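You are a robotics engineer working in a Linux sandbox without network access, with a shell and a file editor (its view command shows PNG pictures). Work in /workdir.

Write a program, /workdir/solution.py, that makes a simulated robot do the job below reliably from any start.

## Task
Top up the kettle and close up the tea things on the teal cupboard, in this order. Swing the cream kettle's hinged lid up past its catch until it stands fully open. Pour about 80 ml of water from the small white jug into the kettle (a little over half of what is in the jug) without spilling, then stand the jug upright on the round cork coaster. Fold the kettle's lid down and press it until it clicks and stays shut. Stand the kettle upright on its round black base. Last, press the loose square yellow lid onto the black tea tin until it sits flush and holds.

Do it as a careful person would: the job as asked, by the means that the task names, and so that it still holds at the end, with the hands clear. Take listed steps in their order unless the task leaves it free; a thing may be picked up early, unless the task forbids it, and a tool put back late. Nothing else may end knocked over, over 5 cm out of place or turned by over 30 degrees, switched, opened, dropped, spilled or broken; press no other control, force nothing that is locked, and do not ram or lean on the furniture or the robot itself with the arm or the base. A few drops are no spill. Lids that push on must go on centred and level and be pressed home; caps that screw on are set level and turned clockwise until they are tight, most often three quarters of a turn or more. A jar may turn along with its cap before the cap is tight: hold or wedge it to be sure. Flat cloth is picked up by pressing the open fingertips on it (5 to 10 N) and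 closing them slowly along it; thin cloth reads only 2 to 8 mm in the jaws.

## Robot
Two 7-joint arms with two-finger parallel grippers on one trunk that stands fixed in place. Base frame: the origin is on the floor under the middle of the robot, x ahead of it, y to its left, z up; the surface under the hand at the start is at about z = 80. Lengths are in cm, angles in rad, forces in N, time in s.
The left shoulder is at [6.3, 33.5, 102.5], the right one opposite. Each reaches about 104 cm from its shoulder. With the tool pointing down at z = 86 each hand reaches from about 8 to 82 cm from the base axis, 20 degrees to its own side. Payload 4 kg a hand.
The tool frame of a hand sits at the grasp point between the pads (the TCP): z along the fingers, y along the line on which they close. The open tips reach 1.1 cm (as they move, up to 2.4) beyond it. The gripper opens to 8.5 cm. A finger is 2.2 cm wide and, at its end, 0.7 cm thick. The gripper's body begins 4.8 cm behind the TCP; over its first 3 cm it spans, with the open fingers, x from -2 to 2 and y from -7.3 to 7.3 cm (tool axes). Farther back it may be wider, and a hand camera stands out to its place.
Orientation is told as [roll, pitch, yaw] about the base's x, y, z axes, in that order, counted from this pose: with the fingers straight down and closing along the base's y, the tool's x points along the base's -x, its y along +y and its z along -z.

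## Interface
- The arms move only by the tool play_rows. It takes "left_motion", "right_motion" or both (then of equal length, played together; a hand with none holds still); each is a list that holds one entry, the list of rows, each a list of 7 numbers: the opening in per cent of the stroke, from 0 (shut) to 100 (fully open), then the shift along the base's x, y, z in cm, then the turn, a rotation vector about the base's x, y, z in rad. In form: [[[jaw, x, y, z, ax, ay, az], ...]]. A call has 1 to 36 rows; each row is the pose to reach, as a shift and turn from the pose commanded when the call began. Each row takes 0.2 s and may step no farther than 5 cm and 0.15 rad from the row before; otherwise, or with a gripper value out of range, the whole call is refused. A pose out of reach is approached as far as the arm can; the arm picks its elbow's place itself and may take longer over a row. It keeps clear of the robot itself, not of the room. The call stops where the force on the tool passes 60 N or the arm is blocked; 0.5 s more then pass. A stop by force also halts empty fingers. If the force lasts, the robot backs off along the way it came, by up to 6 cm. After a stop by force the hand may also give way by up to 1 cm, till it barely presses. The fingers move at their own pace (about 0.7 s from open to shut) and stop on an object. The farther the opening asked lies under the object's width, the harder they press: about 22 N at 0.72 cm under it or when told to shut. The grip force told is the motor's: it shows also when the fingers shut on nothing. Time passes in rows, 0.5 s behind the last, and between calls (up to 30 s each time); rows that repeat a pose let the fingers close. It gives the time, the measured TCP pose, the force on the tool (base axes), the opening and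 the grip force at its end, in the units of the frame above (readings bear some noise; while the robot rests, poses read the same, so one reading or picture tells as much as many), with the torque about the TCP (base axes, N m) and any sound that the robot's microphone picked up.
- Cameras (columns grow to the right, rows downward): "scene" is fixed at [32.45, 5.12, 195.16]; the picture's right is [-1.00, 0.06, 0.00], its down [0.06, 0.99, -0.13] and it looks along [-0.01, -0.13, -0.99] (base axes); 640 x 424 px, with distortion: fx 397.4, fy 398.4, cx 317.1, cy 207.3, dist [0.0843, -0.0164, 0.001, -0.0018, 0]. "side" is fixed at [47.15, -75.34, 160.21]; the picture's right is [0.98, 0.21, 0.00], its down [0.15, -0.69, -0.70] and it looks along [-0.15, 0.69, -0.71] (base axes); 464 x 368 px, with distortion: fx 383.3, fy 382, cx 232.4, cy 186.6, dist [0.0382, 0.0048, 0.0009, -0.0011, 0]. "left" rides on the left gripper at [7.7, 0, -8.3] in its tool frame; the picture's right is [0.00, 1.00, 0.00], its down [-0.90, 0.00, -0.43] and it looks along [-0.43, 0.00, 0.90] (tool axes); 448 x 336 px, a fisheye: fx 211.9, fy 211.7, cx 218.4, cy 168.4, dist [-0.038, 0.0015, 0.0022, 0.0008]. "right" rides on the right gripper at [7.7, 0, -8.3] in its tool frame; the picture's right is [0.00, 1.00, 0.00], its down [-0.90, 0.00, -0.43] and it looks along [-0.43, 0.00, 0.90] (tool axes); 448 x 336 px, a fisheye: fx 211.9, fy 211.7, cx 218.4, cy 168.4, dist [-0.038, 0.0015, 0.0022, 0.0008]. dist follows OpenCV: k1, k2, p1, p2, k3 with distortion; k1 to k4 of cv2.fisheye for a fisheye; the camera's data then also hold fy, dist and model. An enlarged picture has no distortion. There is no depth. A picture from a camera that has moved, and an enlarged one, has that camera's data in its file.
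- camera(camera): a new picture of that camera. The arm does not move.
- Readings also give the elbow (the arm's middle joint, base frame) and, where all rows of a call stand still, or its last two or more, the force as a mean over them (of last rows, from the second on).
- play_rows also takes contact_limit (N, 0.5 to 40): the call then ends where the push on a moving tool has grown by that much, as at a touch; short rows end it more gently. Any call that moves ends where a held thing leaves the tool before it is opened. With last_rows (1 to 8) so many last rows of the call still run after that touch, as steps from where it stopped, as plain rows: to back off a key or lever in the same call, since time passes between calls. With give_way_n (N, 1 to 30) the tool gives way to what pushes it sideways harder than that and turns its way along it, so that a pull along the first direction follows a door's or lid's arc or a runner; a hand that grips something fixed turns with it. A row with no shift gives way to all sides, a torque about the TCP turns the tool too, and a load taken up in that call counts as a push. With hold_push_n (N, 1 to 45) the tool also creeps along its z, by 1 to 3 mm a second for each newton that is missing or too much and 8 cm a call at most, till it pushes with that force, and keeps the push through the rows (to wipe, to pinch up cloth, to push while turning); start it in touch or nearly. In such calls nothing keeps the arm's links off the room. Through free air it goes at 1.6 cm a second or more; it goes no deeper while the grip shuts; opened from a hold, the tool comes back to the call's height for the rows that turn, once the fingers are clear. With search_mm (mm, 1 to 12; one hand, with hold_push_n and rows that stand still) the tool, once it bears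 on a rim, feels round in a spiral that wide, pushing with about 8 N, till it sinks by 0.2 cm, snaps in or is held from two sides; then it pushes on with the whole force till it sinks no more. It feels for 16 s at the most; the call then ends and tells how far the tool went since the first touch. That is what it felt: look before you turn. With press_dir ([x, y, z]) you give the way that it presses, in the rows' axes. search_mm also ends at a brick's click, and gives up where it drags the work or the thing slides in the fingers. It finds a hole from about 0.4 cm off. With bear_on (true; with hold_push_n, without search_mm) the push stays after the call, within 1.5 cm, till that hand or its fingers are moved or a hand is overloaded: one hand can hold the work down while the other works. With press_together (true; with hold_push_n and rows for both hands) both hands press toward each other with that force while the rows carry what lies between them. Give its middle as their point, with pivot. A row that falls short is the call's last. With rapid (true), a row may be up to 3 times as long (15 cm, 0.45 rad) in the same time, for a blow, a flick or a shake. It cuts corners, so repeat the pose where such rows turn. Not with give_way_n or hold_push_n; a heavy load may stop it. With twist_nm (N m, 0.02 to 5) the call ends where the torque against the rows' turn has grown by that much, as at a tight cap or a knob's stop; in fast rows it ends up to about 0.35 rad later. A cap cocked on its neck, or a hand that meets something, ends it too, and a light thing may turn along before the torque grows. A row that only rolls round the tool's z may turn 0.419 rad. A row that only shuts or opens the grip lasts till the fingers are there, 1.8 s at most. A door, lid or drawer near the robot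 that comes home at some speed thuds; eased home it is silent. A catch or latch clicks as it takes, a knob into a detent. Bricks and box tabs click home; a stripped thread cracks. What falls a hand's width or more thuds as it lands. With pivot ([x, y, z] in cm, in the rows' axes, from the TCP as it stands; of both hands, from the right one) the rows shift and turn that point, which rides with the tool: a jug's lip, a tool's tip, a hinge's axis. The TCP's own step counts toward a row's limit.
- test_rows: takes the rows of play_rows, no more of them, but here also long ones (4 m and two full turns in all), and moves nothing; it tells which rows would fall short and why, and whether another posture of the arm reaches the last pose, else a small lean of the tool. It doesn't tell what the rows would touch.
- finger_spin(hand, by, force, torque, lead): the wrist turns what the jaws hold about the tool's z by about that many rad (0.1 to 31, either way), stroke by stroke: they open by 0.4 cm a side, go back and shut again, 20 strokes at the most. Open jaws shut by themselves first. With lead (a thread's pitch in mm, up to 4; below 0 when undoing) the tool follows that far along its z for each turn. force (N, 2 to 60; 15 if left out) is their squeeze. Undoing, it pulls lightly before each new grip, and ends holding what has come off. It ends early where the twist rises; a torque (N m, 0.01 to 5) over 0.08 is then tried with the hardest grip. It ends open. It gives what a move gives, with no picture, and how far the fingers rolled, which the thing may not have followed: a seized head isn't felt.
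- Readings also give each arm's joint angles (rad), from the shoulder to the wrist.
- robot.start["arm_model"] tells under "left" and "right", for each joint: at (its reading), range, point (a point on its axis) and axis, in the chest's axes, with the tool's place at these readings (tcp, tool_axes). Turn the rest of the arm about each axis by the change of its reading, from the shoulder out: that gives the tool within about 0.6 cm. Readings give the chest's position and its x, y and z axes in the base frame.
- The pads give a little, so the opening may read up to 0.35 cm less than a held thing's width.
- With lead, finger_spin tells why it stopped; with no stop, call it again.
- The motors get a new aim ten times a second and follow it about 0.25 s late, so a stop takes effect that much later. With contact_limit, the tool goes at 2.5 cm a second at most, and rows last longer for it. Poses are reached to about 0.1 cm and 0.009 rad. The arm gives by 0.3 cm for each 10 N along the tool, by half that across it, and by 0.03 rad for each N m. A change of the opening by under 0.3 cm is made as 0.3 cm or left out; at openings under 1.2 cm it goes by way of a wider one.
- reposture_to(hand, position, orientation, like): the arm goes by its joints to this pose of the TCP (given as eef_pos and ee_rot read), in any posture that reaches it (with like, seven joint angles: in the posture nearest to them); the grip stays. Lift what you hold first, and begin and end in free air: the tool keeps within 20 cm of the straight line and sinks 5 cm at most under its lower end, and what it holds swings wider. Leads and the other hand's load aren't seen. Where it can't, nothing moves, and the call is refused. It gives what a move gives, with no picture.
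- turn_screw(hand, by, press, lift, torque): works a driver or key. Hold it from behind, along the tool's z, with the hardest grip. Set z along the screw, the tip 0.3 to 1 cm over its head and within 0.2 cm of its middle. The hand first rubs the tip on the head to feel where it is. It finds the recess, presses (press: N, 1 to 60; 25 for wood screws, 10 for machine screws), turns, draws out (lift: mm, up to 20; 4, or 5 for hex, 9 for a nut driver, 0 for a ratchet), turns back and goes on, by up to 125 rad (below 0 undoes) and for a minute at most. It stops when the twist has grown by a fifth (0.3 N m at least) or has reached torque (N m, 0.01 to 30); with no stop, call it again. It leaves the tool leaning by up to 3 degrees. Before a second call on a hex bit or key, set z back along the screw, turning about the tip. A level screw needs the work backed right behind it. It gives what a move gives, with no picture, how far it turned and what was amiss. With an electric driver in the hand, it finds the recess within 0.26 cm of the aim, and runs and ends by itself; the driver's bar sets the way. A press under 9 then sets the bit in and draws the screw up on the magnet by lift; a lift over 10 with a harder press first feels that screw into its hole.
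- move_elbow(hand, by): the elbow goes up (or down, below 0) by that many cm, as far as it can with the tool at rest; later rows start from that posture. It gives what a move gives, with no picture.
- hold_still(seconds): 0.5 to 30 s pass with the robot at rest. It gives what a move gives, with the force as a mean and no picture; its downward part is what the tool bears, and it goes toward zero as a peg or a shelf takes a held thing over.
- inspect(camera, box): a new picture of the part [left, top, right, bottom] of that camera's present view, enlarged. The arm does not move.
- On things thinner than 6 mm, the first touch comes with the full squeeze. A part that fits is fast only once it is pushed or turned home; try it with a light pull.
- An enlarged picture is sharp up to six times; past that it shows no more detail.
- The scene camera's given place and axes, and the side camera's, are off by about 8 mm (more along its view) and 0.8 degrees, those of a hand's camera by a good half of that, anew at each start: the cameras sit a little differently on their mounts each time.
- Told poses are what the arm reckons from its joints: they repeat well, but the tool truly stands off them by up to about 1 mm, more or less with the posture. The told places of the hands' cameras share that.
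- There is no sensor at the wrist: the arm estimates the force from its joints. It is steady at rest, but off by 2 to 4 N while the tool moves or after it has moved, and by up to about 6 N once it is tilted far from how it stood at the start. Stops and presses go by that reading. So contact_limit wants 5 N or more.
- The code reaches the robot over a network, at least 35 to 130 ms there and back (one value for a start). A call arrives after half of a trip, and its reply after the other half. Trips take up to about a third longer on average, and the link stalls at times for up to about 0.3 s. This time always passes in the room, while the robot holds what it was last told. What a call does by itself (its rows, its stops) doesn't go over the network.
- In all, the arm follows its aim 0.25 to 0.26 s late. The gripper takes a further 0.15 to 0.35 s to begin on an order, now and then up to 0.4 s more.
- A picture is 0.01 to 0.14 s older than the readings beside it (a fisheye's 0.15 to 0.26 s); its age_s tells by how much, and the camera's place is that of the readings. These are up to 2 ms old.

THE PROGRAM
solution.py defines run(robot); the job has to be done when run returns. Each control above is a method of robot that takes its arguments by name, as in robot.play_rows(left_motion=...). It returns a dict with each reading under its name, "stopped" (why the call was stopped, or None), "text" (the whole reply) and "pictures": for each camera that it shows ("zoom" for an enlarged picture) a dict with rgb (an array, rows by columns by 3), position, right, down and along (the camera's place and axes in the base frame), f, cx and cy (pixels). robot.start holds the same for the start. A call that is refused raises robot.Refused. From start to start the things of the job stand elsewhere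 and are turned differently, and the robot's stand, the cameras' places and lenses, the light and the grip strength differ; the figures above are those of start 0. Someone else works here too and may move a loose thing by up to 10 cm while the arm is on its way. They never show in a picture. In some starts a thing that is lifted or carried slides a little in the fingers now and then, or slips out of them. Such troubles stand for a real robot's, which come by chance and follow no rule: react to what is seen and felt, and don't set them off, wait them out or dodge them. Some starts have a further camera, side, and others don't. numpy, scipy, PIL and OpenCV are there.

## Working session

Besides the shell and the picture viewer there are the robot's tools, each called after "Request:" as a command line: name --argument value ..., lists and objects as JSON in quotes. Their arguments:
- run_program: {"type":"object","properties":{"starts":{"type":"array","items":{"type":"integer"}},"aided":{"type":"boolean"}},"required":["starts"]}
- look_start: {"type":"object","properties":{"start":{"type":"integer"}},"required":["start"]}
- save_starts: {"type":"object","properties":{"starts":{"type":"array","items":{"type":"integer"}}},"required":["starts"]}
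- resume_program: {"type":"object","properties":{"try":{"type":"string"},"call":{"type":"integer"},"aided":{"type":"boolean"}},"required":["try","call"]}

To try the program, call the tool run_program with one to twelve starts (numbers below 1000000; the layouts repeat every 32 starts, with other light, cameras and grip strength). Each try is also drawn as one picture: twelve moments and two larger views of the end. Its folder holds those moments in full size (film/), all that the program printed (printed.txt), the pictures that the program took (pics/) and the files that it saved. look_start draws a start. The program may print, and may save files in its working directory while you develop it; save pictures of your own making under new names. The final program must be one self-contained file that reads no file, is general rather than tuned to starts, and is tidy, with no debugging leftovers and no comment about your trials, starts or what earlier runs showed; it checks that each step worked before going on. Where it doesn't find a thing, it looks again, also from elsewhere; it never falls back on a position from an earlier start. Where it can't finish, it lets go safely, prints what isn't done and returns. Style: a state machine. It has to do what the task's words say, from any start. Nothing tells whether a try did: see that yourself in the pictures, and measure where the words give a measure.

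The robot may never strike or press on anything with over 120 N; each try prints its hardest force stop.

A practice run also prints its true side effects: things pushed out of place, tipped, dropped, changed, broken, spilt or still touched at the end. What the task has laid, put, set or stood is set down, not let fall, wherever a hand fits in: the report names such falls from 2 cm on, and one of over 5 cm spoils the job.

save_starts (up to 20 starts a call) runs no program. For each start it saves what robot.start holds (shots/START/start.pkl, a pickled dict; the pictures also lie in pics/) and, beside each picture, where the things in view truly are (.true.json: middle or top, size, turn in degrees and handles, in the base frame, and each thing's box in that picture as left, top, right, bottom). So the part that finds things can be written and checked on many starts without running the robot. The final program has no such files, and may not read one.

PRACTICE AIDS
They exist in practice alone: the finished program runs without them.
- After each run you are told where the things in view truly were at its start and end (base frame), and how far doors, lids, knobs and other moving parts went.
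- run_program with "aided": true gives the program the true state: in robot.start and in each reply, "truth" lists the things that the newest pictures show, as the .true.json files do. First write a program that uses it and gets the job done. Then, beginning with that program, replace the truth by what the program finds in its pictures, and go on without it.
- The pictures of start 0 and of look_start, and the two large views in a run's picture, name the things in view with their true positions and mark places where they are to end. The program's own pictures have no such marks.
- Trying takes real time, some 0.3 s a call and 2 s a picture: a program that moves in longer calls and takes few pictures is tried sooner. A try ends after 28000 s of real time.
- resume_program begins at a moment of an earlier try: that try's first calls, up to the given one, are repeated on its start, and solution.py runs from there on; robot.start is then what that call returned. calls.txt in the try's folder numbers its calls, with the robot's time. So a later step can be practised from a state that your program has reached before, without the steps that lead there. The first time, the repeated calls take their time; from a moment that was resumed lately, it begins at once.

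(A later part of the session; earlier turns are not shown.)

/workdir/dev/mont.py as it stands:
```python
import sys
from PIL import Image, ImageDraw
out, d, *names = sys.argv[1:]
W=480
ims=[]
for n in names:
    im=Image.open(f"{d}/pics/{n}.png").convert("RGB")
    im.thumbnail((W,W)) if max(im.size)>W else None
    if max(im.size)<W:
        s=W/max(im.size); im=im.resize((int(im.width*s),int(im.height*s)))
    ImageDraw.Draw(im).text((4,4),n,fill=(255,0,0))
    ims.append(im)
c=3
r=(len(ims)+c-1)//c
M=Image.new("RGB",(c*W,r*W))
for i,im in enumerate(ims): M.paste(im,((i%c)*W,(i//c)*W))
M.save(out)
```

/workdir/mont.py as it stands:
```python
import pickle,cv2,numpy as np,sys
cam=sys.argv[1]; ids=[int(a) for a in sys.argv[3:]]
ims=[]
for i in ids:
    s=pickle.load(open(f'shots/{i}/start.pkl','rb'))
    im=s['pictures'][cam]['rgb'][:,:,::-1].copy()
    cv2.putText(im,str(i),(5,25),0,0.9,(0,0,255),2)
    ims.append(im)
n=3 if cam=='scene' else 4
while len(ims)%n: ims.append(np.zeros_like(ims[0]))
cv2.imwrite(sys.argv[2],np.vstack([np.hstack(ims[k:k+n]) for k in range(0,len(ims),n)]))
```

View /workdir/runs/058_start246/film.png

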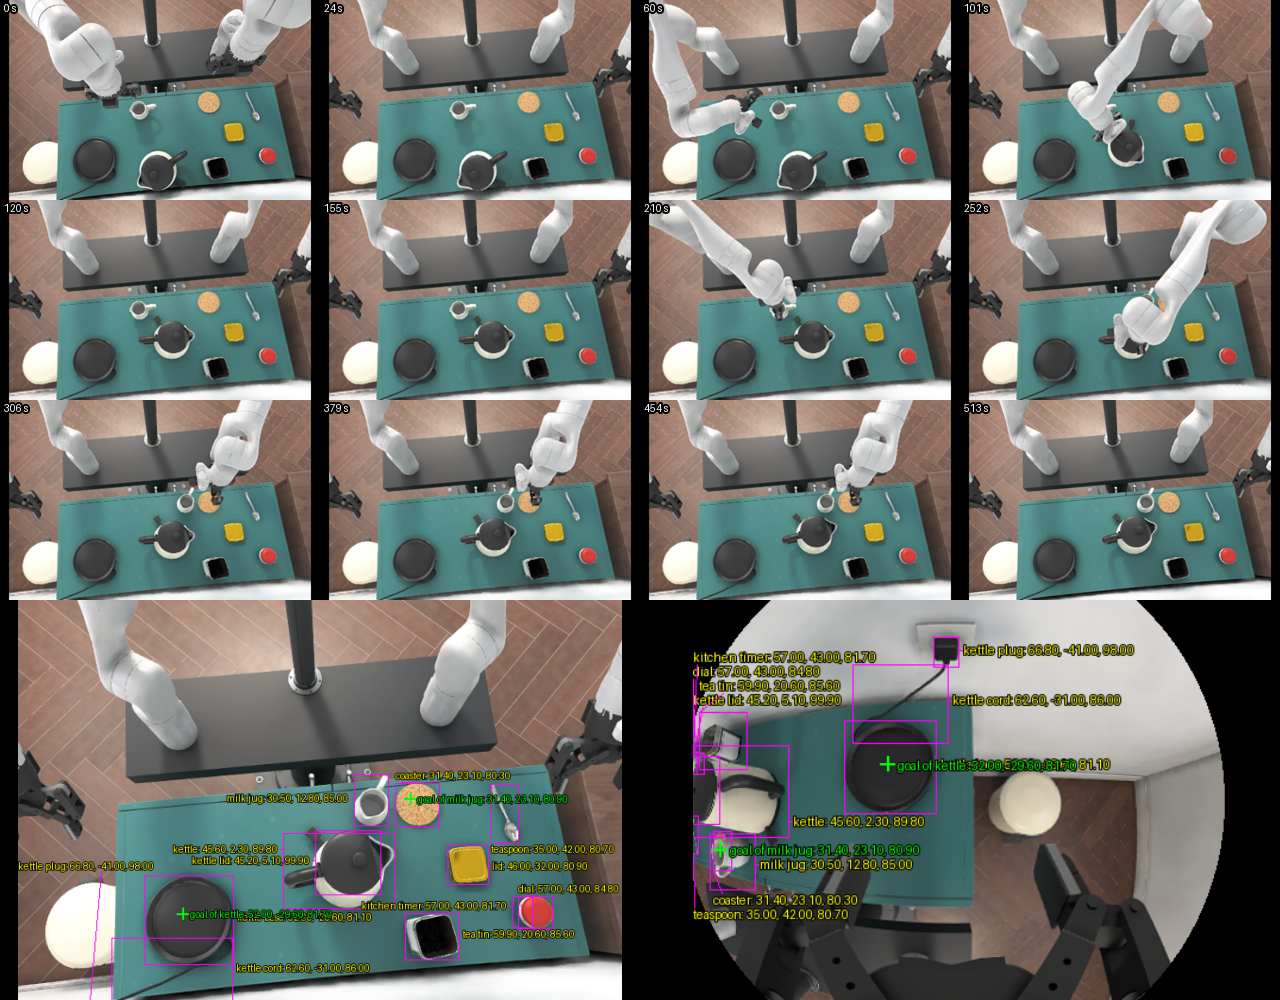

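View /workdir/runs/058_start249/film.png

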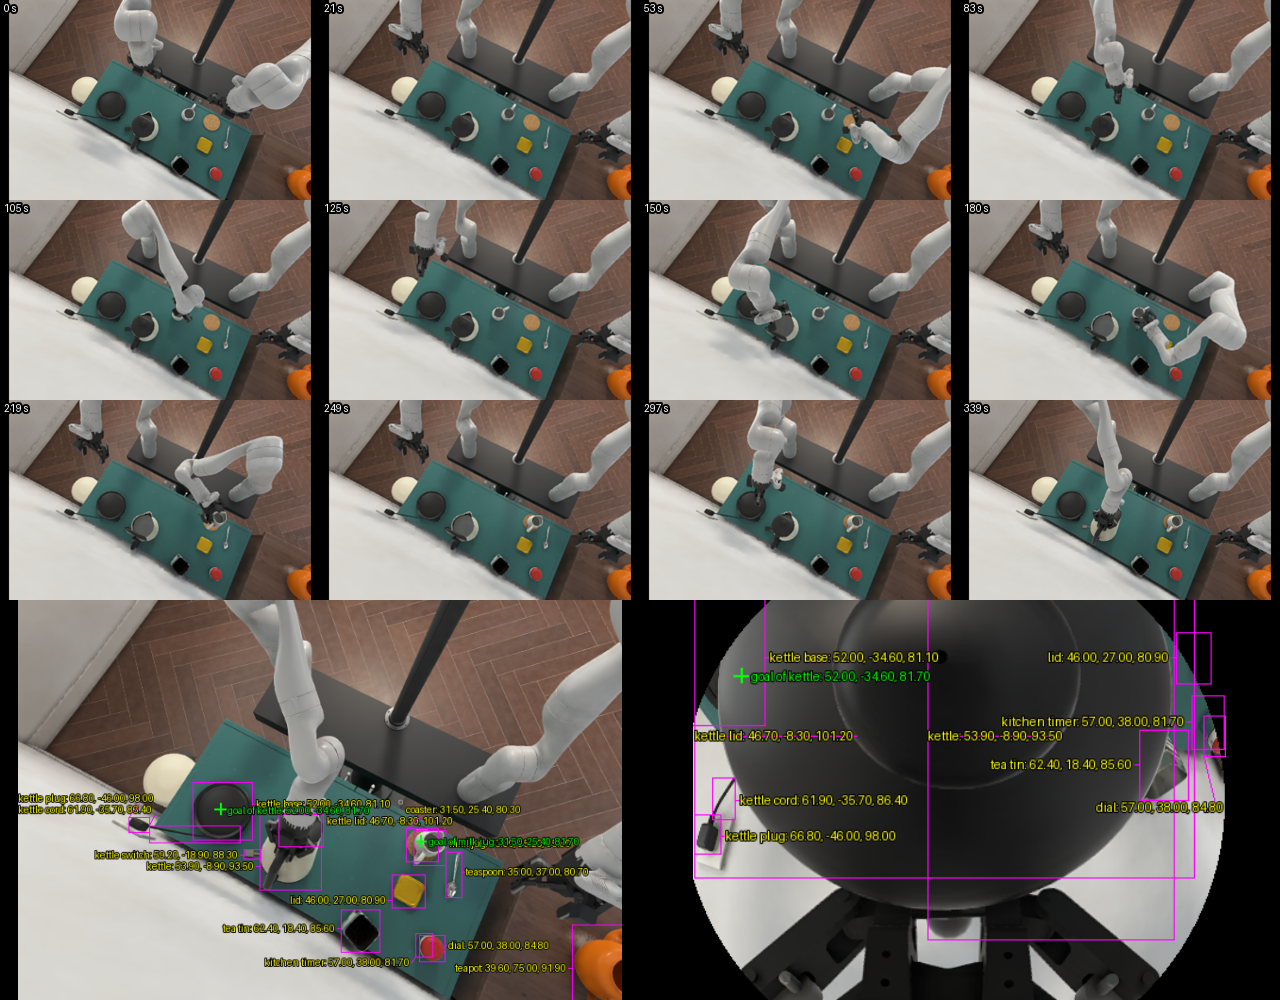

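```bash
cd /workdir; sed -n 95,145p runs/058_start249/calls.txt | cut -c1-250; ls runs/058_start249/pics/*.png | xargs -n1 basename | tr '\n' ' '; cat src/f_eyes.py src/d_controls.py
```

```text
95 235.7 s play_rows
96 235.7 s inspect
97 235.8 s inspect
98 240.6 s play_rows
99 248.9 s reposture_to
100 250.1 s play_rows
101 250.3 s test_rows
102 254.9 s play_rows
103 258.2 s play_rows
104 258.3 s inspect
105 259.7 s play_rows
106 262.6 s play_rows
107 265.0 s play_rows
108 268.3 s play_rows
109 270.9 s play_rows
110 273.3 s play_rows
111 275.2 s play_rows
112 280.3 s play_rows
113 282.5 s play_rows
114 282.5 s inspect
115 285.8 s play_rows
116 285.8 s inspect
117 288.4 s play_rows
118 290.3 s reposture_to
119 291.5 s play_rows
120 297.4 s play_rows
121 301.1 s play_rows
122 301.2 s inspect
123 302.6 s play_rows
124 305.9 s play_rows
125 308.0 s play_rows
126 312.2 s play_rows
127 312.2 s inspect
128 312.6 s inspect
129 315.3 s play_rows
130 316.1 s test_rows
131 319.6 s play_rows
132 321.4 s play_rows
133 322.9 s play_rows
134 324.6 s play_rows
135 325.9 s play_rows
136 330.9 s play_rows
137 332.5 s play_rows
138 333.9 s play_rows
139 335.5 s play_rows
140 337.1 s play_rows
141 338.6 s play_rows
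000_left.png 000_right.png 000_scene.png 000_side.png 005_zoom.png 006_zoom.png 013_zoom.png 014_zoom.png 016_left.png 020_left.png 022_right.png 026_right.png 029_zoom.png 031_zoom.png 039_zoom.png 045_zoom.png 049_zoom.png 055_zoom.png 058_zoom.png 067_zoom.png 079_zoom.png 081_zoom.png 089_zoom.png 095_zoom.png 099_zoom.png 100_zoom.png 106_zoom.png 111_zoom.png 112_zoom.png 120_zoom.png 121_zoom.png 129_zoom.png 141_zoom.png 143_zoom.png 150_zoom.png 155_zoom.png 156_zoom.png # ----------------------------------------------------------------------------- looking

# For each thing: the point to look at, the radius round it that has to be seen, and from how far.
SIGHTS = {"kettle": ((2.5, 0, 18), 8, 28), "jug": ((1.8, 0, 7), 4.5, 23), "coaster": ((0, 0, 0.6), 4, 25),
          "base": ((0, 0, 2), 6.5, 28), "tin": ((0, 0, 11), 4, 19), "lid": ((0, 0, 1.5), 4, 20)}
# The slants to look from, with their costs.
FROM_ABOVE, ASLANT = ((0, 0), (0.2, 0.6), (0.4, 1.8), (0.6, 4)), ((0.5, 0), (0.42, 0.7), (0.58, 1))
# By about how much each thing may swivel between the pads and rock.
PLAY = {"kettle": (0.22, 0.015), "jug": (0.1, 0.1), "lid": (0.1, 0.015)}
LEAST_SUPPORT, FAR_SUPPORT, LEAST_POINTS = 0.35, 0.28, 16


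class Eyes:
    """Finds and measures the things with the hands' cameras."""

    def __init__(self, world, planner, controls):
        self.world, self.planner, self.controls = world, planner, controls
        self.mounts = {hand: CAMERA_MOUNT for hand in SIDES}
        self.lenses, self.last_view = {}, None

    def shape(self, name):
        if name == "kettle" and self.world.kettle_open:
            return SHAPES["open kettle"]
        return SHAPES["laden base" if name == "base" and self.world.bears("base") else name]

    def others(self, name=None):
        return [piece for other in SIGHTS if other != name and other in self.world.poses
                for piece in pieces_of(self.shape(other), self.world.poses[other])]

    def view(self, hand, picture):
        tool = self.controls.pose(hand)
        return View(picture, tool @ self.mounts[hand], robot_pieces(self.planner, hand, tool, self.controls.gap(hand)))

    def picture(self, hand):
        self.lenses[hand] = self.controls.call("camera", camera=hand)["pictures"][hand]
        return self.view(hand, self.lenses[hand])

    def enlarge(self, hand, box):
        return self.controls.call("inspect", camera=hand, box=[int(edge) for edge in box])["pictures"]["zoom"]

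    def close_up(self, hand, name, margin):
        """An enlarged picture of what a hand's camera can see of a thing, or None if that is too little."""
        whole, pose = self.view(hand, self.lenses[hand]), self.world.poses[name]
        points = apply(pose, whole.outline(self.shape(name), pose, self.others(name))[0])
        if len(points) < LEAST_POINTS:
            return None
        pixels = whole.project(points)
        margins = margin * whole.focal / np.linalg.norm(points - whole.eye, axis=1, keepdims=True)
        low, high = (pixels - margins).min(axis=0), (pixels + margins).max(axis=0)
        reach = np.clip((high - low) / 2, 25, 125)
        middle = np.clip((low + high) / 2, reach, whole.size - reach)
        self.last_view = self.view(hand, self.enlarge(hand, np.r_[middle - reach, middle + reach]))
        return self.last_view

    def calibrate(self, hand):
        """Find how the camera sits on its mount from where it sees the pads of the open fingers."""
        tool = self.controls.pose(hand)
        views = [View(self.enlarge(hand, box), tool @ self.mounts[hand]) for box in PAD_BOXES]
        self.mounts[hand] = fit_mount(views, tool, self.mounts[hand])

    def survey(self, outward):
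        """Look over the whole top, from the parked hands and from that far to each side, and take stock."""
        for hand in SIDES:
            self.controls.park(hand)
            if hand not in self.lenses:
                self.calibrate(hand)
        views = []
        for hand in SIDES:
            self.controls.travel(hand, overview_options(hand, outward))
            views.append(self.picture(hand))
            self.controls.park(hand)
            views.append(self.picture(hand))
        self.take_stock(views)

    def take_stock(self, views):
        """Find the cupboard's top and what stands on it."""
        xs, ys = np.arange(10, 100, 0.5), np.arange(-70, 70, 0.5)
        spots = np.stack(np.meshgrid(xs, ys, [TABLE], indexing="ij"), axis=-1)[:, :, 0]
        bare = teal_share(views, spots, []) > 0.1
        across = bare.sum(axis=0) > 30
        if across.sum() < 60:
            raise Unseen("the cupboard cannot be found")
        wall = self.world.wall = 1.45 + np.median([xs[np.flatnonzero(column)[-1]] for column in bare.T[across]])
        first, last = ys[across][[0, -1]]
        places = [standing(x, y) for x in np.arange(wall - CUPBOARD_DEPTH + 4, wall, 9)
                  for y in np.arange(first + 6, last, 9)]
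        for name in ("kettle", "base", "lid", "coaster", "tin", "jug"):
            if not self.find(name, views, places):
                raise Unseen(f"the {name} cannot be found")
        sockets = [shift(wall, y, z) @ turn(y=-np.pi / 2) for y in np.arange(first - 9, last + 10, 9) for z in (90, 99)]
        self.world.poses["plug"] = shift(*scan(views, SHAPES["plug"], sockets, 4.8, STILL, self.others())[0][:3, 3])

        self.world.poses.pop("clutter", None)
        inside = np.outer((xs > wall - CUPBOARD_DEPTH + 3) & (xs < wall - 3), (ys > first + 1) & (ys < last - 1))
        unexplained = inside & (self.world.room(spots + (0, 0, 0.3), 0.0, on_table=True) > 1.5)
        self.world.clutter = cylinders_over(spots, unexplained & (teal_share(views, spots, self.others()) < 0.4))
        if self.world.clutter:
            self.world.poses["clutter"] = standing(0, 0)

    def find(self, name, views, places):
        """Search for a thing on the top and on its seat, and tell whether it was found. A covered seat stays put."""
        poses, shape, others = self.world.poses, self.shape(name), self.others(name)
        if name in ("tin", "base") and self.world.bears(name):
            return True

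        def vacant(place):
            return name in ("kettle", "base") or np.linalg.norm((place - poses["kettle"])[:2, 3]) > 9

        under, height = SEATS.get(name, (None, 0))
        fits = search(views, shape, places, others, vacant)
        if under in poses:
            fits += search(views, shape, [standing(*poses[under][:2, 3], 0, TABLE + height)], others, vacant)
        if name in poses and vacant(poses[name]):
            fits.append(locate(views, shape, standing(*poses[name][:2, 3], yaw_of(poses[name])), others))
        found = max(fits, key=merit)
        found = self.with_lid_checked(name, views, found)
        if found.support > LEAST_SUPPORT:
            poses[name] = self.settled(name, found.pose)
        return found.support > LEAST_SUPPORT

    def with_lid_checked(self, name, views, found):
        """For the kettle, the better fit of the two with its lid open and shut."""
        if name == "kettle":
            guess = found.pose if found.support > LEAST_SUPPORT else self.world.poses.get(name, found.pose)
            other_shape = SHAPES["kettle" if self.world.kettle_open else "open kettle"]
            rival = locate(views, other_shape, guess, self.others(name))
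            if rival.support > max(found.support, LEAST_SUPPORT) + 0.1:
                self.world.kettle_open, found = not self.world.kettle_open, rival
        return found

    def settled(self, name, pose):
        """The jug's pose at the height of what it stands on."""
        if name != "jug":
            return pose
        on_coaster = np.linalg.norm((pose - self.world.poses["coaster"])[:2, 3]) < 5
        return standing(*pose[:2, 3], yaw_of(pose), TABLE + on_coaster * SEATS["jug"][1])

    def study(self, name, hand=None, slants=FROM_ABOVE):
        """Go where a thing is seen well and measure it. Gives the hand that looked."""
        point, radius, distance = SIGHTS[name]
        point = apply(self.world.poses[name], point)
        outline = point + radius * np.c_[np.cos(circle(6)), np.sin(circle(6)), np.zeros(6)]
        options = [Option(poses, cost + 12 * self.world.hidden(apply(poses[0], CAMERA_MOUNT[:3, 3]), outline, [name]))
                   for poses, cost, _ in look_options(point, distance, slants)]
        route = self.planner.insist(lambda: cheapest_first(
            route for hand in ([hand] if hand else SIDES)
            for route in self.planner.routes(hand, options, 8.5, tight=1.5, keep=40, tries=5)), f"look at the {name}")
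        self.controls.openings[route.hand] = 8.5
        self.controls.move(route.hand, route.way, BRISK, rest=2)
        view = self.close_up(route.hand, name, 1.5)
        if not view:
            raise Unseen(f"the {name} is hidden")
        found = locate([view], self.shape(name), self.world.poses[name], self.others(name))
        self.accept(name, self.with_lid_checked(name, [view], found))
        return route.hand

    def accept(self, name, found):
        if found.support < LEAST_SUPPORT:
            raise Unseen(f"the {name} is no longer where it was")
        self.world.poses[name] = self.settled(name, found.pose)

    def remeasure(self, name, hand):
        """Measure a thing from where a hand is, and tell whether it is in view from there."""
        view = self.close_up(hand, name, 1.5)
        if view:
            self.accept(name, relocate([view], self.shape(name), self.world.poses[name], self.others(name)))
        return view is not None

    def confirm(self, name, hand):
        """Measure a thing from where a hand is. If it is hidden, the other hand checks from afar that it is there."""
        view = None if self.remeasure(name, hand) else self.close_up(OTHER[hand], name, 1.5)
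        if view and locate([view], self.shape(name), self.world.poses[name], self.others(name)).support < FAR_SUPPORT:
            raise Unseen(f"the {name} is no longer where it was")

    def find_base(self, hand):
        """Measure the base from where a hand has seen the kettle on it, and tell whether it was found.

        The kettle's weight on a taut cord can have pulled the base toward the plug.
        """
        poses, views = self.world.poses, [view for view in (self.last_view, self.close_up(hand, "base", 1.5)) if view]
        toward = unit((poses["plug"] - poses["base"])[:2, 3])
        for pull in (0, 2.5):
            found = relocate(views, self.shape("base"), shift(*pull * toward) @ poses["base"], self.others("base"))
            if found.support > LEAST_SUPPORT and found.count >= LEAST_POINTS / 2:
                self.accept("base", found)
                return True
        return False

    def hold_on(self, name, hand):
        """The tool's pose in the frame of the thing that it holds. The other hand sees best how the kettle hangs."""
        poses, tool, (swivel, rock) = self.world.poses, self.controls.pose(hand), PLAY[name]
        far = name == "kettle" and self.close_up(OTHER[hand], name, 3.0)
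        if far:
            found = locate_held([far], self.shape(name), poses[name], tool, swivel, rock)
            if found.support > LEAST_SUPPORT:
                poses[name] = turn(*rotation_between(poses[name], found.pose), about=tool[:3, 3]) @ poses[name]
                swivel = 0.02
        view = self.close_up(hand, name, 0.3)
        if view:
            found = locate_held([view], self.shape(name), poses[name], tool, swivel, rock)
            if found.support < LEAST_SUPPORT:
                raise Unseen(f"the {name} does not lie in the fingers as it should")
            poses[name] = found.pose
        return inverse(poses[name]) @ tool


# ----------------------------------------------------------------------------- moving

# The length and the angle of one row.
BRISK, STEADY, GENTLE = (4.5, 0.12), (2.6, 0.09), (1.2, 0.06)
CREEP, TRICKLE, FEEL = (0.4, 0.03), (0.5, 0.015), (0.12, 0.01)
HOME_POSTURE = [-0.52, -0.32, 0.0, 1.89, -0.29, 1.1, 0.6]


class Slipped(Trouble):
    """A held thing left the fingers."""


class Controls:
    """The robot's controls, in terms of tool poses."""

    def __init__(self, robot, planner):
        self.robot, self.planner = robot, planner
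        self.readings = dict(robot.start)
        self.openings = {hand: 8.5 for hand in SIDES}
        self.heard = Counter()

    def call(self, control, **arguments):
        try:
            reply = getattr(self.robot, control)(**arguments)
        except self.robot.Refused as refusal:
            raise Trouble(f"{control} was refused: {refusal}")
        self.readings.update(reply)
        self.heard.update(re.findall(r"click|snap", " ".join(re.findall(r"heard:.*", reply["text"]))))
        for hand in SIDES:
            self.planner.joints[hand] = np.array(self.readings[f"{hand}_joint angles"])
        return reply

    def pose(self, hand):
        rotation = Rotation.from_euler("xyz", self.readings[f"{hand}_ee_rot"]).as_matrix()
        return rigid(rotation @ FINGERS_DOWN, self.readings[f"{hand}_eef_pos"])

    def gap(self, hand):
        return self.readings[f"{hand}_finger_gap"]

    def motion(self, hand, steps):
        """The argument that has one row for each pose."""
        start, steps = self.pose(hand), np.asarray(steps)
        rows = np.c_[np.full(len(steps), self.openings[hand] / 0.085), steps[:, :3, 3] - start[:3, 3],
                     unwound(rotation_between(start, steps))]
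        return {f"{hand}_motion": [rows.clip(max=100).tolist()]}

    def can_follow(self, route):
        """Whether the robot's own test finds a route in reach."""
        try:
            reply = self.robot.test_rows(**self.motion(route.hand, [*route.way, *route.poses[1:]]))
        except self.robot.Refused:
            return False
        return "would fall short" not in reply["text"]

    def play(self, hand, steps, **limits):
        """Play one row for each pose, and tell why the call was stopped, if it was."""
        reply = self.call("play_rows", **self.motion(hand, steps), **limits)
        if "left the tool" in reply["text"]:
            raise Slipped("the thing slipped out of the fingers")
        return reply["stopped"]

    def move(self, hand, poses, pace, rest=0, slack=1.5, **limits):
        """Go through the poses and rest for some rows. With limits, tell whether they ended the move."""
        steps = steps_along([self.pose(hand)] + list(poses), pace[0] / 2, pace[1] / 2)
        while len(steps):
            start = self.pose(hand)
            fits = apart(start, steps[:2 * (33 - rest)])[1] < 2.0
            count = len(fits) if fits.all() else fits.argmin()
            rows = steps_along([start] + list(steps[:count]), *pace, eased=True)
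            steps = steps[count:]
            stopped = self.play(hand, np.concatenate([rows] + [rows[-1:]] * rest)[:36], **limits)
            if stopped and limits:
                return True
            distance, angle = apart(self.pose(hand), rows[-1])
            if stopped or distance > slack or angle > slack / 15:
                raise Trouble(f"the {hand} hand did not get where it should ({stopped or 'it fell short'})")
        return False

    def travel(self, hand, options, pace=BRISK):
        """Take the empty hand to the best of the options."""
        gap = max(self.gap(hand), self.openings[hand])
        options = list(options)
        route = self.planner.insist(lambda: self.planner.routes(hand, options, gap, tries=16), f"move the {hand} hand")
        self.move(hand, route.way, pace, rest=2)

    def park(self, hand):
        """Take the hand out of the way, to where its camera has an overview, and the arm to its home posture."""
        options = list(overview_options(hand, 42))
        home, here = options[0].poses[0], self.pose(hand)
        if apart(here, home)[0] > 1:
            aside = [Option([rigid(turn(z=angle)[:3, :3] @ here[:3, :3], home[:3, 3])], 8) for angle in circle(6)]
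            self.travel(hand, options + aside)
        if np.abs(self.planner.joints[hand] - HOME_POSTURE).max() > 0.15:
            angles = Rotation.from_matrix(home[:3, :3] @ FINGERS_DOWN).as_euler("xyz").tolist()
            self.call("reposture_to", hand=hand, position=home[:3, 3].tolist(), orientation=angles, like=HOME_POSTURE)
        self.openings[hand] = 8.5
        self.wait(hand, 3)

    def wait(self, hand, rows, **limits):
        return self.play(hand, [self.pose(hand)] * rows, **limits)

    def grip(self, hand, opening):
        """Drive the fingers to an opening and give the one they reach."""
        self.openings[hand] = opening
        self.wait(hand, 5)
        return self.gap(hand)
```

```bash
cd /workdir; python dev/mont.py v/m.png runs/058_start246 054_zoom 061_zoom 109_zoom 115_zoom 140_zoom 145_zoom 173_zoom 179_zoom 207_zoom 213_zoom 097_zoom 101_zoom; python dev/mont.py v/m2.png runs/058_start249 141_zoom 143_zoom 150_zoom 155_zoom 156_zoom; ls runs/058_start249 runs/058_start249/film; cat src/g_choices.py; grep -n "def swing_options" -A45 src/c_options.py; grep -n "KNOB" src/*.py
```

```text
runs/058_start249:
calls.txt
film
film.png
pics
printed.txt
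solution.py

runs/058_start249/film:
00_0s.png
01_21s.png
02_53s.png
03_83s.png
04_105s.png
05_125s.png
06_150s.png
07_180s.png
08_219s.png
09_249s.png
10_297s.png
11_339s.png
# ----------------------------------------------------------------------------- looking ahead

KNOB_OPENING, HANDLE_OPENING, JUG_WIDTH = 4.6, 5.0, 7.1
JUG_LIFT, LID_LIFT = 2.0, 3.0


def cheapest_first(routes):
    return sorted(routes, key=lambda route: route.cost)


def varied(routes, count):
    """The first of the routes that differ in their hand or hold."""
    firsts = {}
    for route in routes:
        firsts.setdefault((route.hand, id(route.detail[1])), route)
    return list(firsts.values())[:count]


class Choices:
    """Chooses hands, holds and places so that the steps that follow can be done too."""

    def __init__(self, world, planner):
        self.world, self.planner = world, planner

    @contextmanager
    def supposing(self, kettle_open=None, **poses):
        before = dict(self.world.poses), self.world.kettle_open
        self.world.poses.update(poses)
        if kettle_open is not None:
            self.world.kettle_open = kettle_open
        try:
            yield
        finally:
            self.world.poses, self.world.kettle_open = before

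    def either_hand(self, options, gap, **how):
        options = list(options)
        return cheapest_first(route for hand in SIDES for route in self.planner.routes(hand, options, gap, **how))

    def swings(self, opening, **how):
        with self.supposing(kettle_open=not opening):
            options = swing_options(self.world.poses["kettle"], opening)
            return self.either_hand(options, KNOB_OPENING, touch=["kettle"], **how)

    def pours(self, hand, hold, **how):
        options = pour_options(self.world.poses["kettle"], hold)
        return self.planner.routes(hand, options, JUG_WIDTH, Load("jug", inverse(hold)), **how)

    def takes(self, name, **how):
        pose = self.world.poses[name]
        if name == "kettle":
            return self.either_hand(kettle_take_options(pose), HANDLE_OPENING, touch=[name], **how)
        holds, lift = (JUG_TOP_HOLDS, JUG_LIFT) if name == "jug" else (LID_HOLDS, LID_LIFT)
        return self.either_hand(take_options([(pose, 0)], holds, lift), 8.5, touch=[name], **how)

    def puts(self, name, hand, hold, stands, onto=(), hang=KETTLE_HANG, **how):
        if name == "kettle":
            options, gap = kettle_put_options(hold, hang, stands), HANDLE_OPENING
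        else:
            options, gap = put_options(hold, stands, JUG_LIFT if name == "jug" else LID_LIFT), 8.5
        return self.planner.routes(hand, options, gap, Load(name, inverse(hold)), touch=onto, **how)

    def transfers(self, name, stands, onto=(), **how):
        """Pairs of routes that take a thing and put it on one of the stands, the cheapest first."""
        pairs = [(take, put) for take in varied(self.takes(name, keep=40, **how), 5 * self.planner.effort)
                 for put in self.puts(name, take.hand, take.detail[1], stands, onto, joints=take.joints, **how)]
        return sorted(pairs, key=lambda pair: pair[0].cost + pair[1].cost)

    def seats(self, name):
        """The ways in which a thing may stand on its seat.

        The kettle's handle and switch keep off the mains cord. So must its toe, if the cord lies across the base.
        """
        under, height = SEATS[name]
        pose = self.world.poses[under]
        yaws = yaw_of(pose) + circle(4 if name == "lid" else 24)
        stands = [standing(*pose[:2, 3], yaw, TABLE + height) for yaw in yaws]
        if name != "kettle":
            return [(stand, 0.0) for stand in stands]
        cords = [np.arctan2(*apply(inverse(stand), self.world.poses["plug"][:3, 3])[1::-1]) for stand in stands]
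        costs = np.interp(np.degrees(cords), (-180, -110, -60, 30, 70, 110, 180), (2, 2, 6, 6, 0, 0, 2))
        return [(stand, cost) for stand, cost, cord in zip(stands, costs, np.degrees(cords))
                if 40 < cord < 105 or not self.world.cord_on_base]

    def own_room(self, name, poses):
        """The free distance round a thing at each of the poses on the table."""
        spheres = np.array(SPHERES[name])
        return self.world.room(apply(poses, spheres[:, :3]), spheres[:, 3], {name: np.True_}, np.True_).min(axis=1)

    def free_stands(self, name, spacing, count):
        """Places on the bare top where a thing could stand, costed by their distance from where it is."""
        here = self.world.poses[name]
        front = self.world.wall - CUPBOARD_DEPTH + (10 if name == "kettle" else 6)
        spots = [here[:2, 3], *product(np.arange(front, self.world.wall - 6, spacing), np.arange(-30, 31, spacing))]
        stands = np.array([standing(x, y, yaw) for (x, y), yaw in product(spots, circle(count))])
        return [(stand, apart(here, stand)[0] / 8 + max(0, 3 - room))
                for stand, room in zip(stands, self.own_room(name, stands)) if room > 1.5]

    def pouring_take(self, **how):
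        """A way to take the jug from the side, where it stands, from which it can be poured."""
        options = take_options([(self.world.poses["jug"], 0)], JUG_SIDE_HOLDS, JUG_LIFT)
        found = []
        with self.supposing(kettle_open=True):
            for take in self.either_hand(options, 8.5, touch=["jug"], **how):
                hold = take.detail[1]
                pours = self.pours(take.hand, hold, joints=take.joints, **how)
                if len(pours) > 1:
                    direct = self.puts("jug", take.hand, hold, self.seats("jug"), ["coaster"], joints=pours[0].joints)
                    found.append(take._replace(cost=take.cost + pours[0].cost + (direct[0].cost if direct else 4)))
        return min(found, key=lambda take: take.cost, default=None)

    def pouring_holds(self, **how):
        """The hands and holds with which the kettle could be filled with ease, the best first."""
        found = []
        with self.supposing(kettle_open=True):
            for hold, cost in JUG_SIDE_HOLDS:
                load = Load("jug", inverse(hold))
                options = [option for option in pour_options(self.world.poses["kettle"], hold, heights=(4.0, 5.5))
                           if self.planner.hand_room(np.array(option.poses[:9]), JUG_WIDTH, load).min() > how["tight"]]
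                for hand in SIDES:
                    routes = self.planner.routes(hand, options, JUG_WIDTH, ignore=["jug"], keep=8, tries=6, **how)
                    if routes and routes[0].cost < 5:
                        found.append((routes[0].cost + cost, hand, hold))
        return sorted(found, key=lambda entry: entry[0])

    def jug_move(self, **how):
        """Routes that move the jug to where it can be taken for pouring."""
        stands = self.free_stands("jug", 7.0, 12)
        tried, found = [], []
        for _, hand, hold in self.pouring_holds(**how):
            with self.supposing(kettle_open=True):
                options = take_options(stands, [(hold, 0)], JUG_LIFT)
                takes = self.planner.routes(hand, options, 8.5, ignore=["jug"], keep=60, tries=5, **how)
            for stand in [take.detail[0] for take in takes if id(take.detail[0]) not in tried][:3]:
                tried.append(id(stand))
                with self.supposing(jug=stand):
                    take = self.pouring_take(**how)
                pairs = take and self.transfers("jug", [(stand, 0)], tight=0.4)
                if pairs:
                    found.append((take.cost + pairs[0][0].cost + pairs[0][1].cost, pairs[0]))
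            if len(found) >= 3:
                break
        return min(found, key=lambda entry: entry[0], default=(0, None))[1]

    def slides(self, stands):
        """For each of the stands in turn that can be reached, a route that slides the kettle there by its handle."""
        here = self.world.poses["kettle"]
        options = take_options([(here, 0)], KETTLE_HOLDS, 0.1)
        grips = self.either_hand(options, HANDLE_OPENING, touch=["kettle"], tight=0.3)
        needed = min(1.2, self.own_room("kettle", here[None])[0] - 0.2)
        for stand in stands if grips else []:
            paths = [(sliding(here, stand, long_way, lead), 2 * long_way + 0.3 * abs(lead))
                     for long_way, lead in product((0, 1), (0, -1, 1))]
            paths = [(path, cost) for path, cost in paths if self.own_room("kettle", path).min() > needed]
            found = []
            for grip in varied(grips, 6):
                hold = grip.detail[1]
                options = [Option(list(shift(z=0.1) @ path @ hold), cost) for path, cost in paths]
                for slide in self.planner.routes(grip.hand, options, HANDLE_OPENING, Load("kettle", inverse(hold)),
                                                 joints=grip.joints, tight=min(0.3, needed), tries=1):
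                    poses = grip.poses[:2] + slide.poses
                    found.append(grip._replace(poses=poses, detail=stand, cost=grip.cost + slide.cost))
            if found:
                yield cheapest_first(found)[0]

    def kettle_slide(self, serves):
        """A route that slides the kettle to where it serves. Near places with the handle to the right come first."""
        def rank(entry):
            stand, cost = entry
            chance = self.planner.random.uniform(0, self.planner.effort)
            return cost + 1.5 * stand[1, 0] + max(0, stand[0, 3] - 50) / 4 + chance

        ranked = sorted(self.free_stands("kettle", 6.0, 8), key=rank)
        for route in islice(self.slides(stand for stand, _ in ranked), 8):
            with self.supposing(kettle=route.detail):
                if serves():
                    return route


20:def swing_options(kettle, opening):
21-    """Take the knob, swing the lid along its arc and draw back."""
22-    angles = np.linspace(0, LID_SWING, 13)[::1 if opening else -1]
23-    for side, first, last, sideways in product((0, np.pi), (-0.25, 0, 0.25), (-0.2, 0, 0.25, 0.5), (0, -0.25, 0.25)):
24-        arc = [kettle @ knob_pose(angle, side, (first, last), sideways) for angle in angles]
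25-        yield Option([backed(arc[0], 5)] + arc + [backed(arc[-1], 5)], 2 * abs(first) + abs(last) + 6 * abs(sideways))
26-
27-
28-def press_options(point):
29-    """Press down on a point with the tips of the shut fingers."""
30-    for side, (size, toward) in product(circle(12), [(0, 0)] + list(product((0.15, 0.3), circle(6)))):
31-        touch = tool_at(point, side, size * np.array([np.cos(toward), np.sin(toward)]), beyond=2.4)
32-        yield Option([shift(z=3) @ touch, touch], 5 * size)
33-
34-
35-def put_options(hold, stands, lift):
36-    """Lower a held thing onto one of the stands and draw the hand back. hold is the tool in the thing's frame."""
37-    for stand, cost in stands:
38-        yield Option([shift(z=lift) @ stand @ hold, stand @ hold, backed(stand @ hold, 6)], cost, (stand, 0))
39-
40-
41-def take_options(stands, holds, lift):
42-    """Reach for a thing by one of the holds and lift it."""
43-    for (stand, extra), (hold, cost) in product(stands, holds):
44-        pose = stand @ hold
45-        yield Option([backed(pose), pose, shift(z=lift) @ pose], cost + extra, (stand, hold))
46-
47-
48-# From above round the neck, to move the upright jug.
49-JUG_TOP_HOLDS = [(turn(z=side + off) @ tool_at((0, 0, 8.8), 0, (lean, 0)), 4 * abs(lean) + abs(off))
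50-                 for side in (0, np.pi) for off in (0, -0.5, 0.5) for lean in (0, -0.2, 0.2, -0.4, 0.4)]
51-# From the side with one finger through the handle: the jug cannot swivel between the pads as it pours.
52-JUG_SIDE_HOLDS = [(tool_at((0, 0, 6.15), -side * np.pi / 2, (0, side * lean)), cost)
53-                  for side in (-1, 1) for lean, cost in ((1.0, 0), (1.15, 0.1), (1.3, 0.3), (0.88, 0.8))]
54-KETTLE_HOLDS = [(tool_at((8.3, 0, 18.3 if abs(lean) < 0.3 else 18.7), side, (lean, 0)), 2 * abs(lean - 0.25))
55-                for side in (0, np.pi) for lean in (0.25, 0.5, 0.75, 0, -0.2, -0.4)]
56-LID_HOLDS = [(turn(z=side) @ tool_at((0, 0, 1.45 + 1.1 * abs(lean)), 0, (lean, 0)), 3 * abs(lean))
57-             for side in circle(4) for lean in (0, -0.2, 0.2, -0.4, 0.4)]
58-
59-
60-def pouring_jug(mouth, tilt, height):
61-    """The jug at that tilt, its lip over the kettle's mouth, which is a pose with x toward the jug."""
62-    back = np.interp(tilt, (0, 0.45, 0.8, 1.1), (5.0, 3.5, 2.5, 2.0))
63-    rise = max(height, np.interp(tilt, (0, 0.45, 0.8, 1.1), (12.5, 10.0, 6.5, 4.0)))
64-    return mouth @ shift(back, 0, rise) @ turn(y=-tilt) @ shift(*-np.array(JUG_LIP))
65-
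src/c_options.py:3:HINGE, KNOB, KNOB_TOP, LID_SWING = (6.1, 0, 19.9), (-1.35, 0, 22.25), 22.75, np.radians(82)
src/c_options.py:17:    return tool_at(apply(turn(y=swing, about=HINGE), KNOB), camera_side, lean, beyond=1.55 + 0.3 * abs(sideways))
src/g_choices.py:3:KNOB_OPENING, HANDLE_OPENING, JUG_WIDTH = 4.6, 5.0, 7.1
src/g_choices.py:43:            return self.either_hand(options, KNOB_OPENING, touch=["kettle"], **how)
src/h_job.py:6:KNOB_WIDTHS, HANDLE_WIDTHS, LID_WIDTHS = (1.9, 2.8), (1.9, 2.8), (7.8, 8.35)
src/h_job.py:170:        poses = self.seize("kettle", route, KNOB_OPENING, KNOB_WIDTHS)
src/h_job.py:236:        self.let_go(KNOB_OPENING, 5)
src/h_job.py:303:            self.let_go(KNOB_OPENING, 5)
src/h_job.py:305:            self.press(apply(self.world.poses["kettle"], (KNOB[0], 0, KNOB_TOP)), 25, ["kettle"])
```

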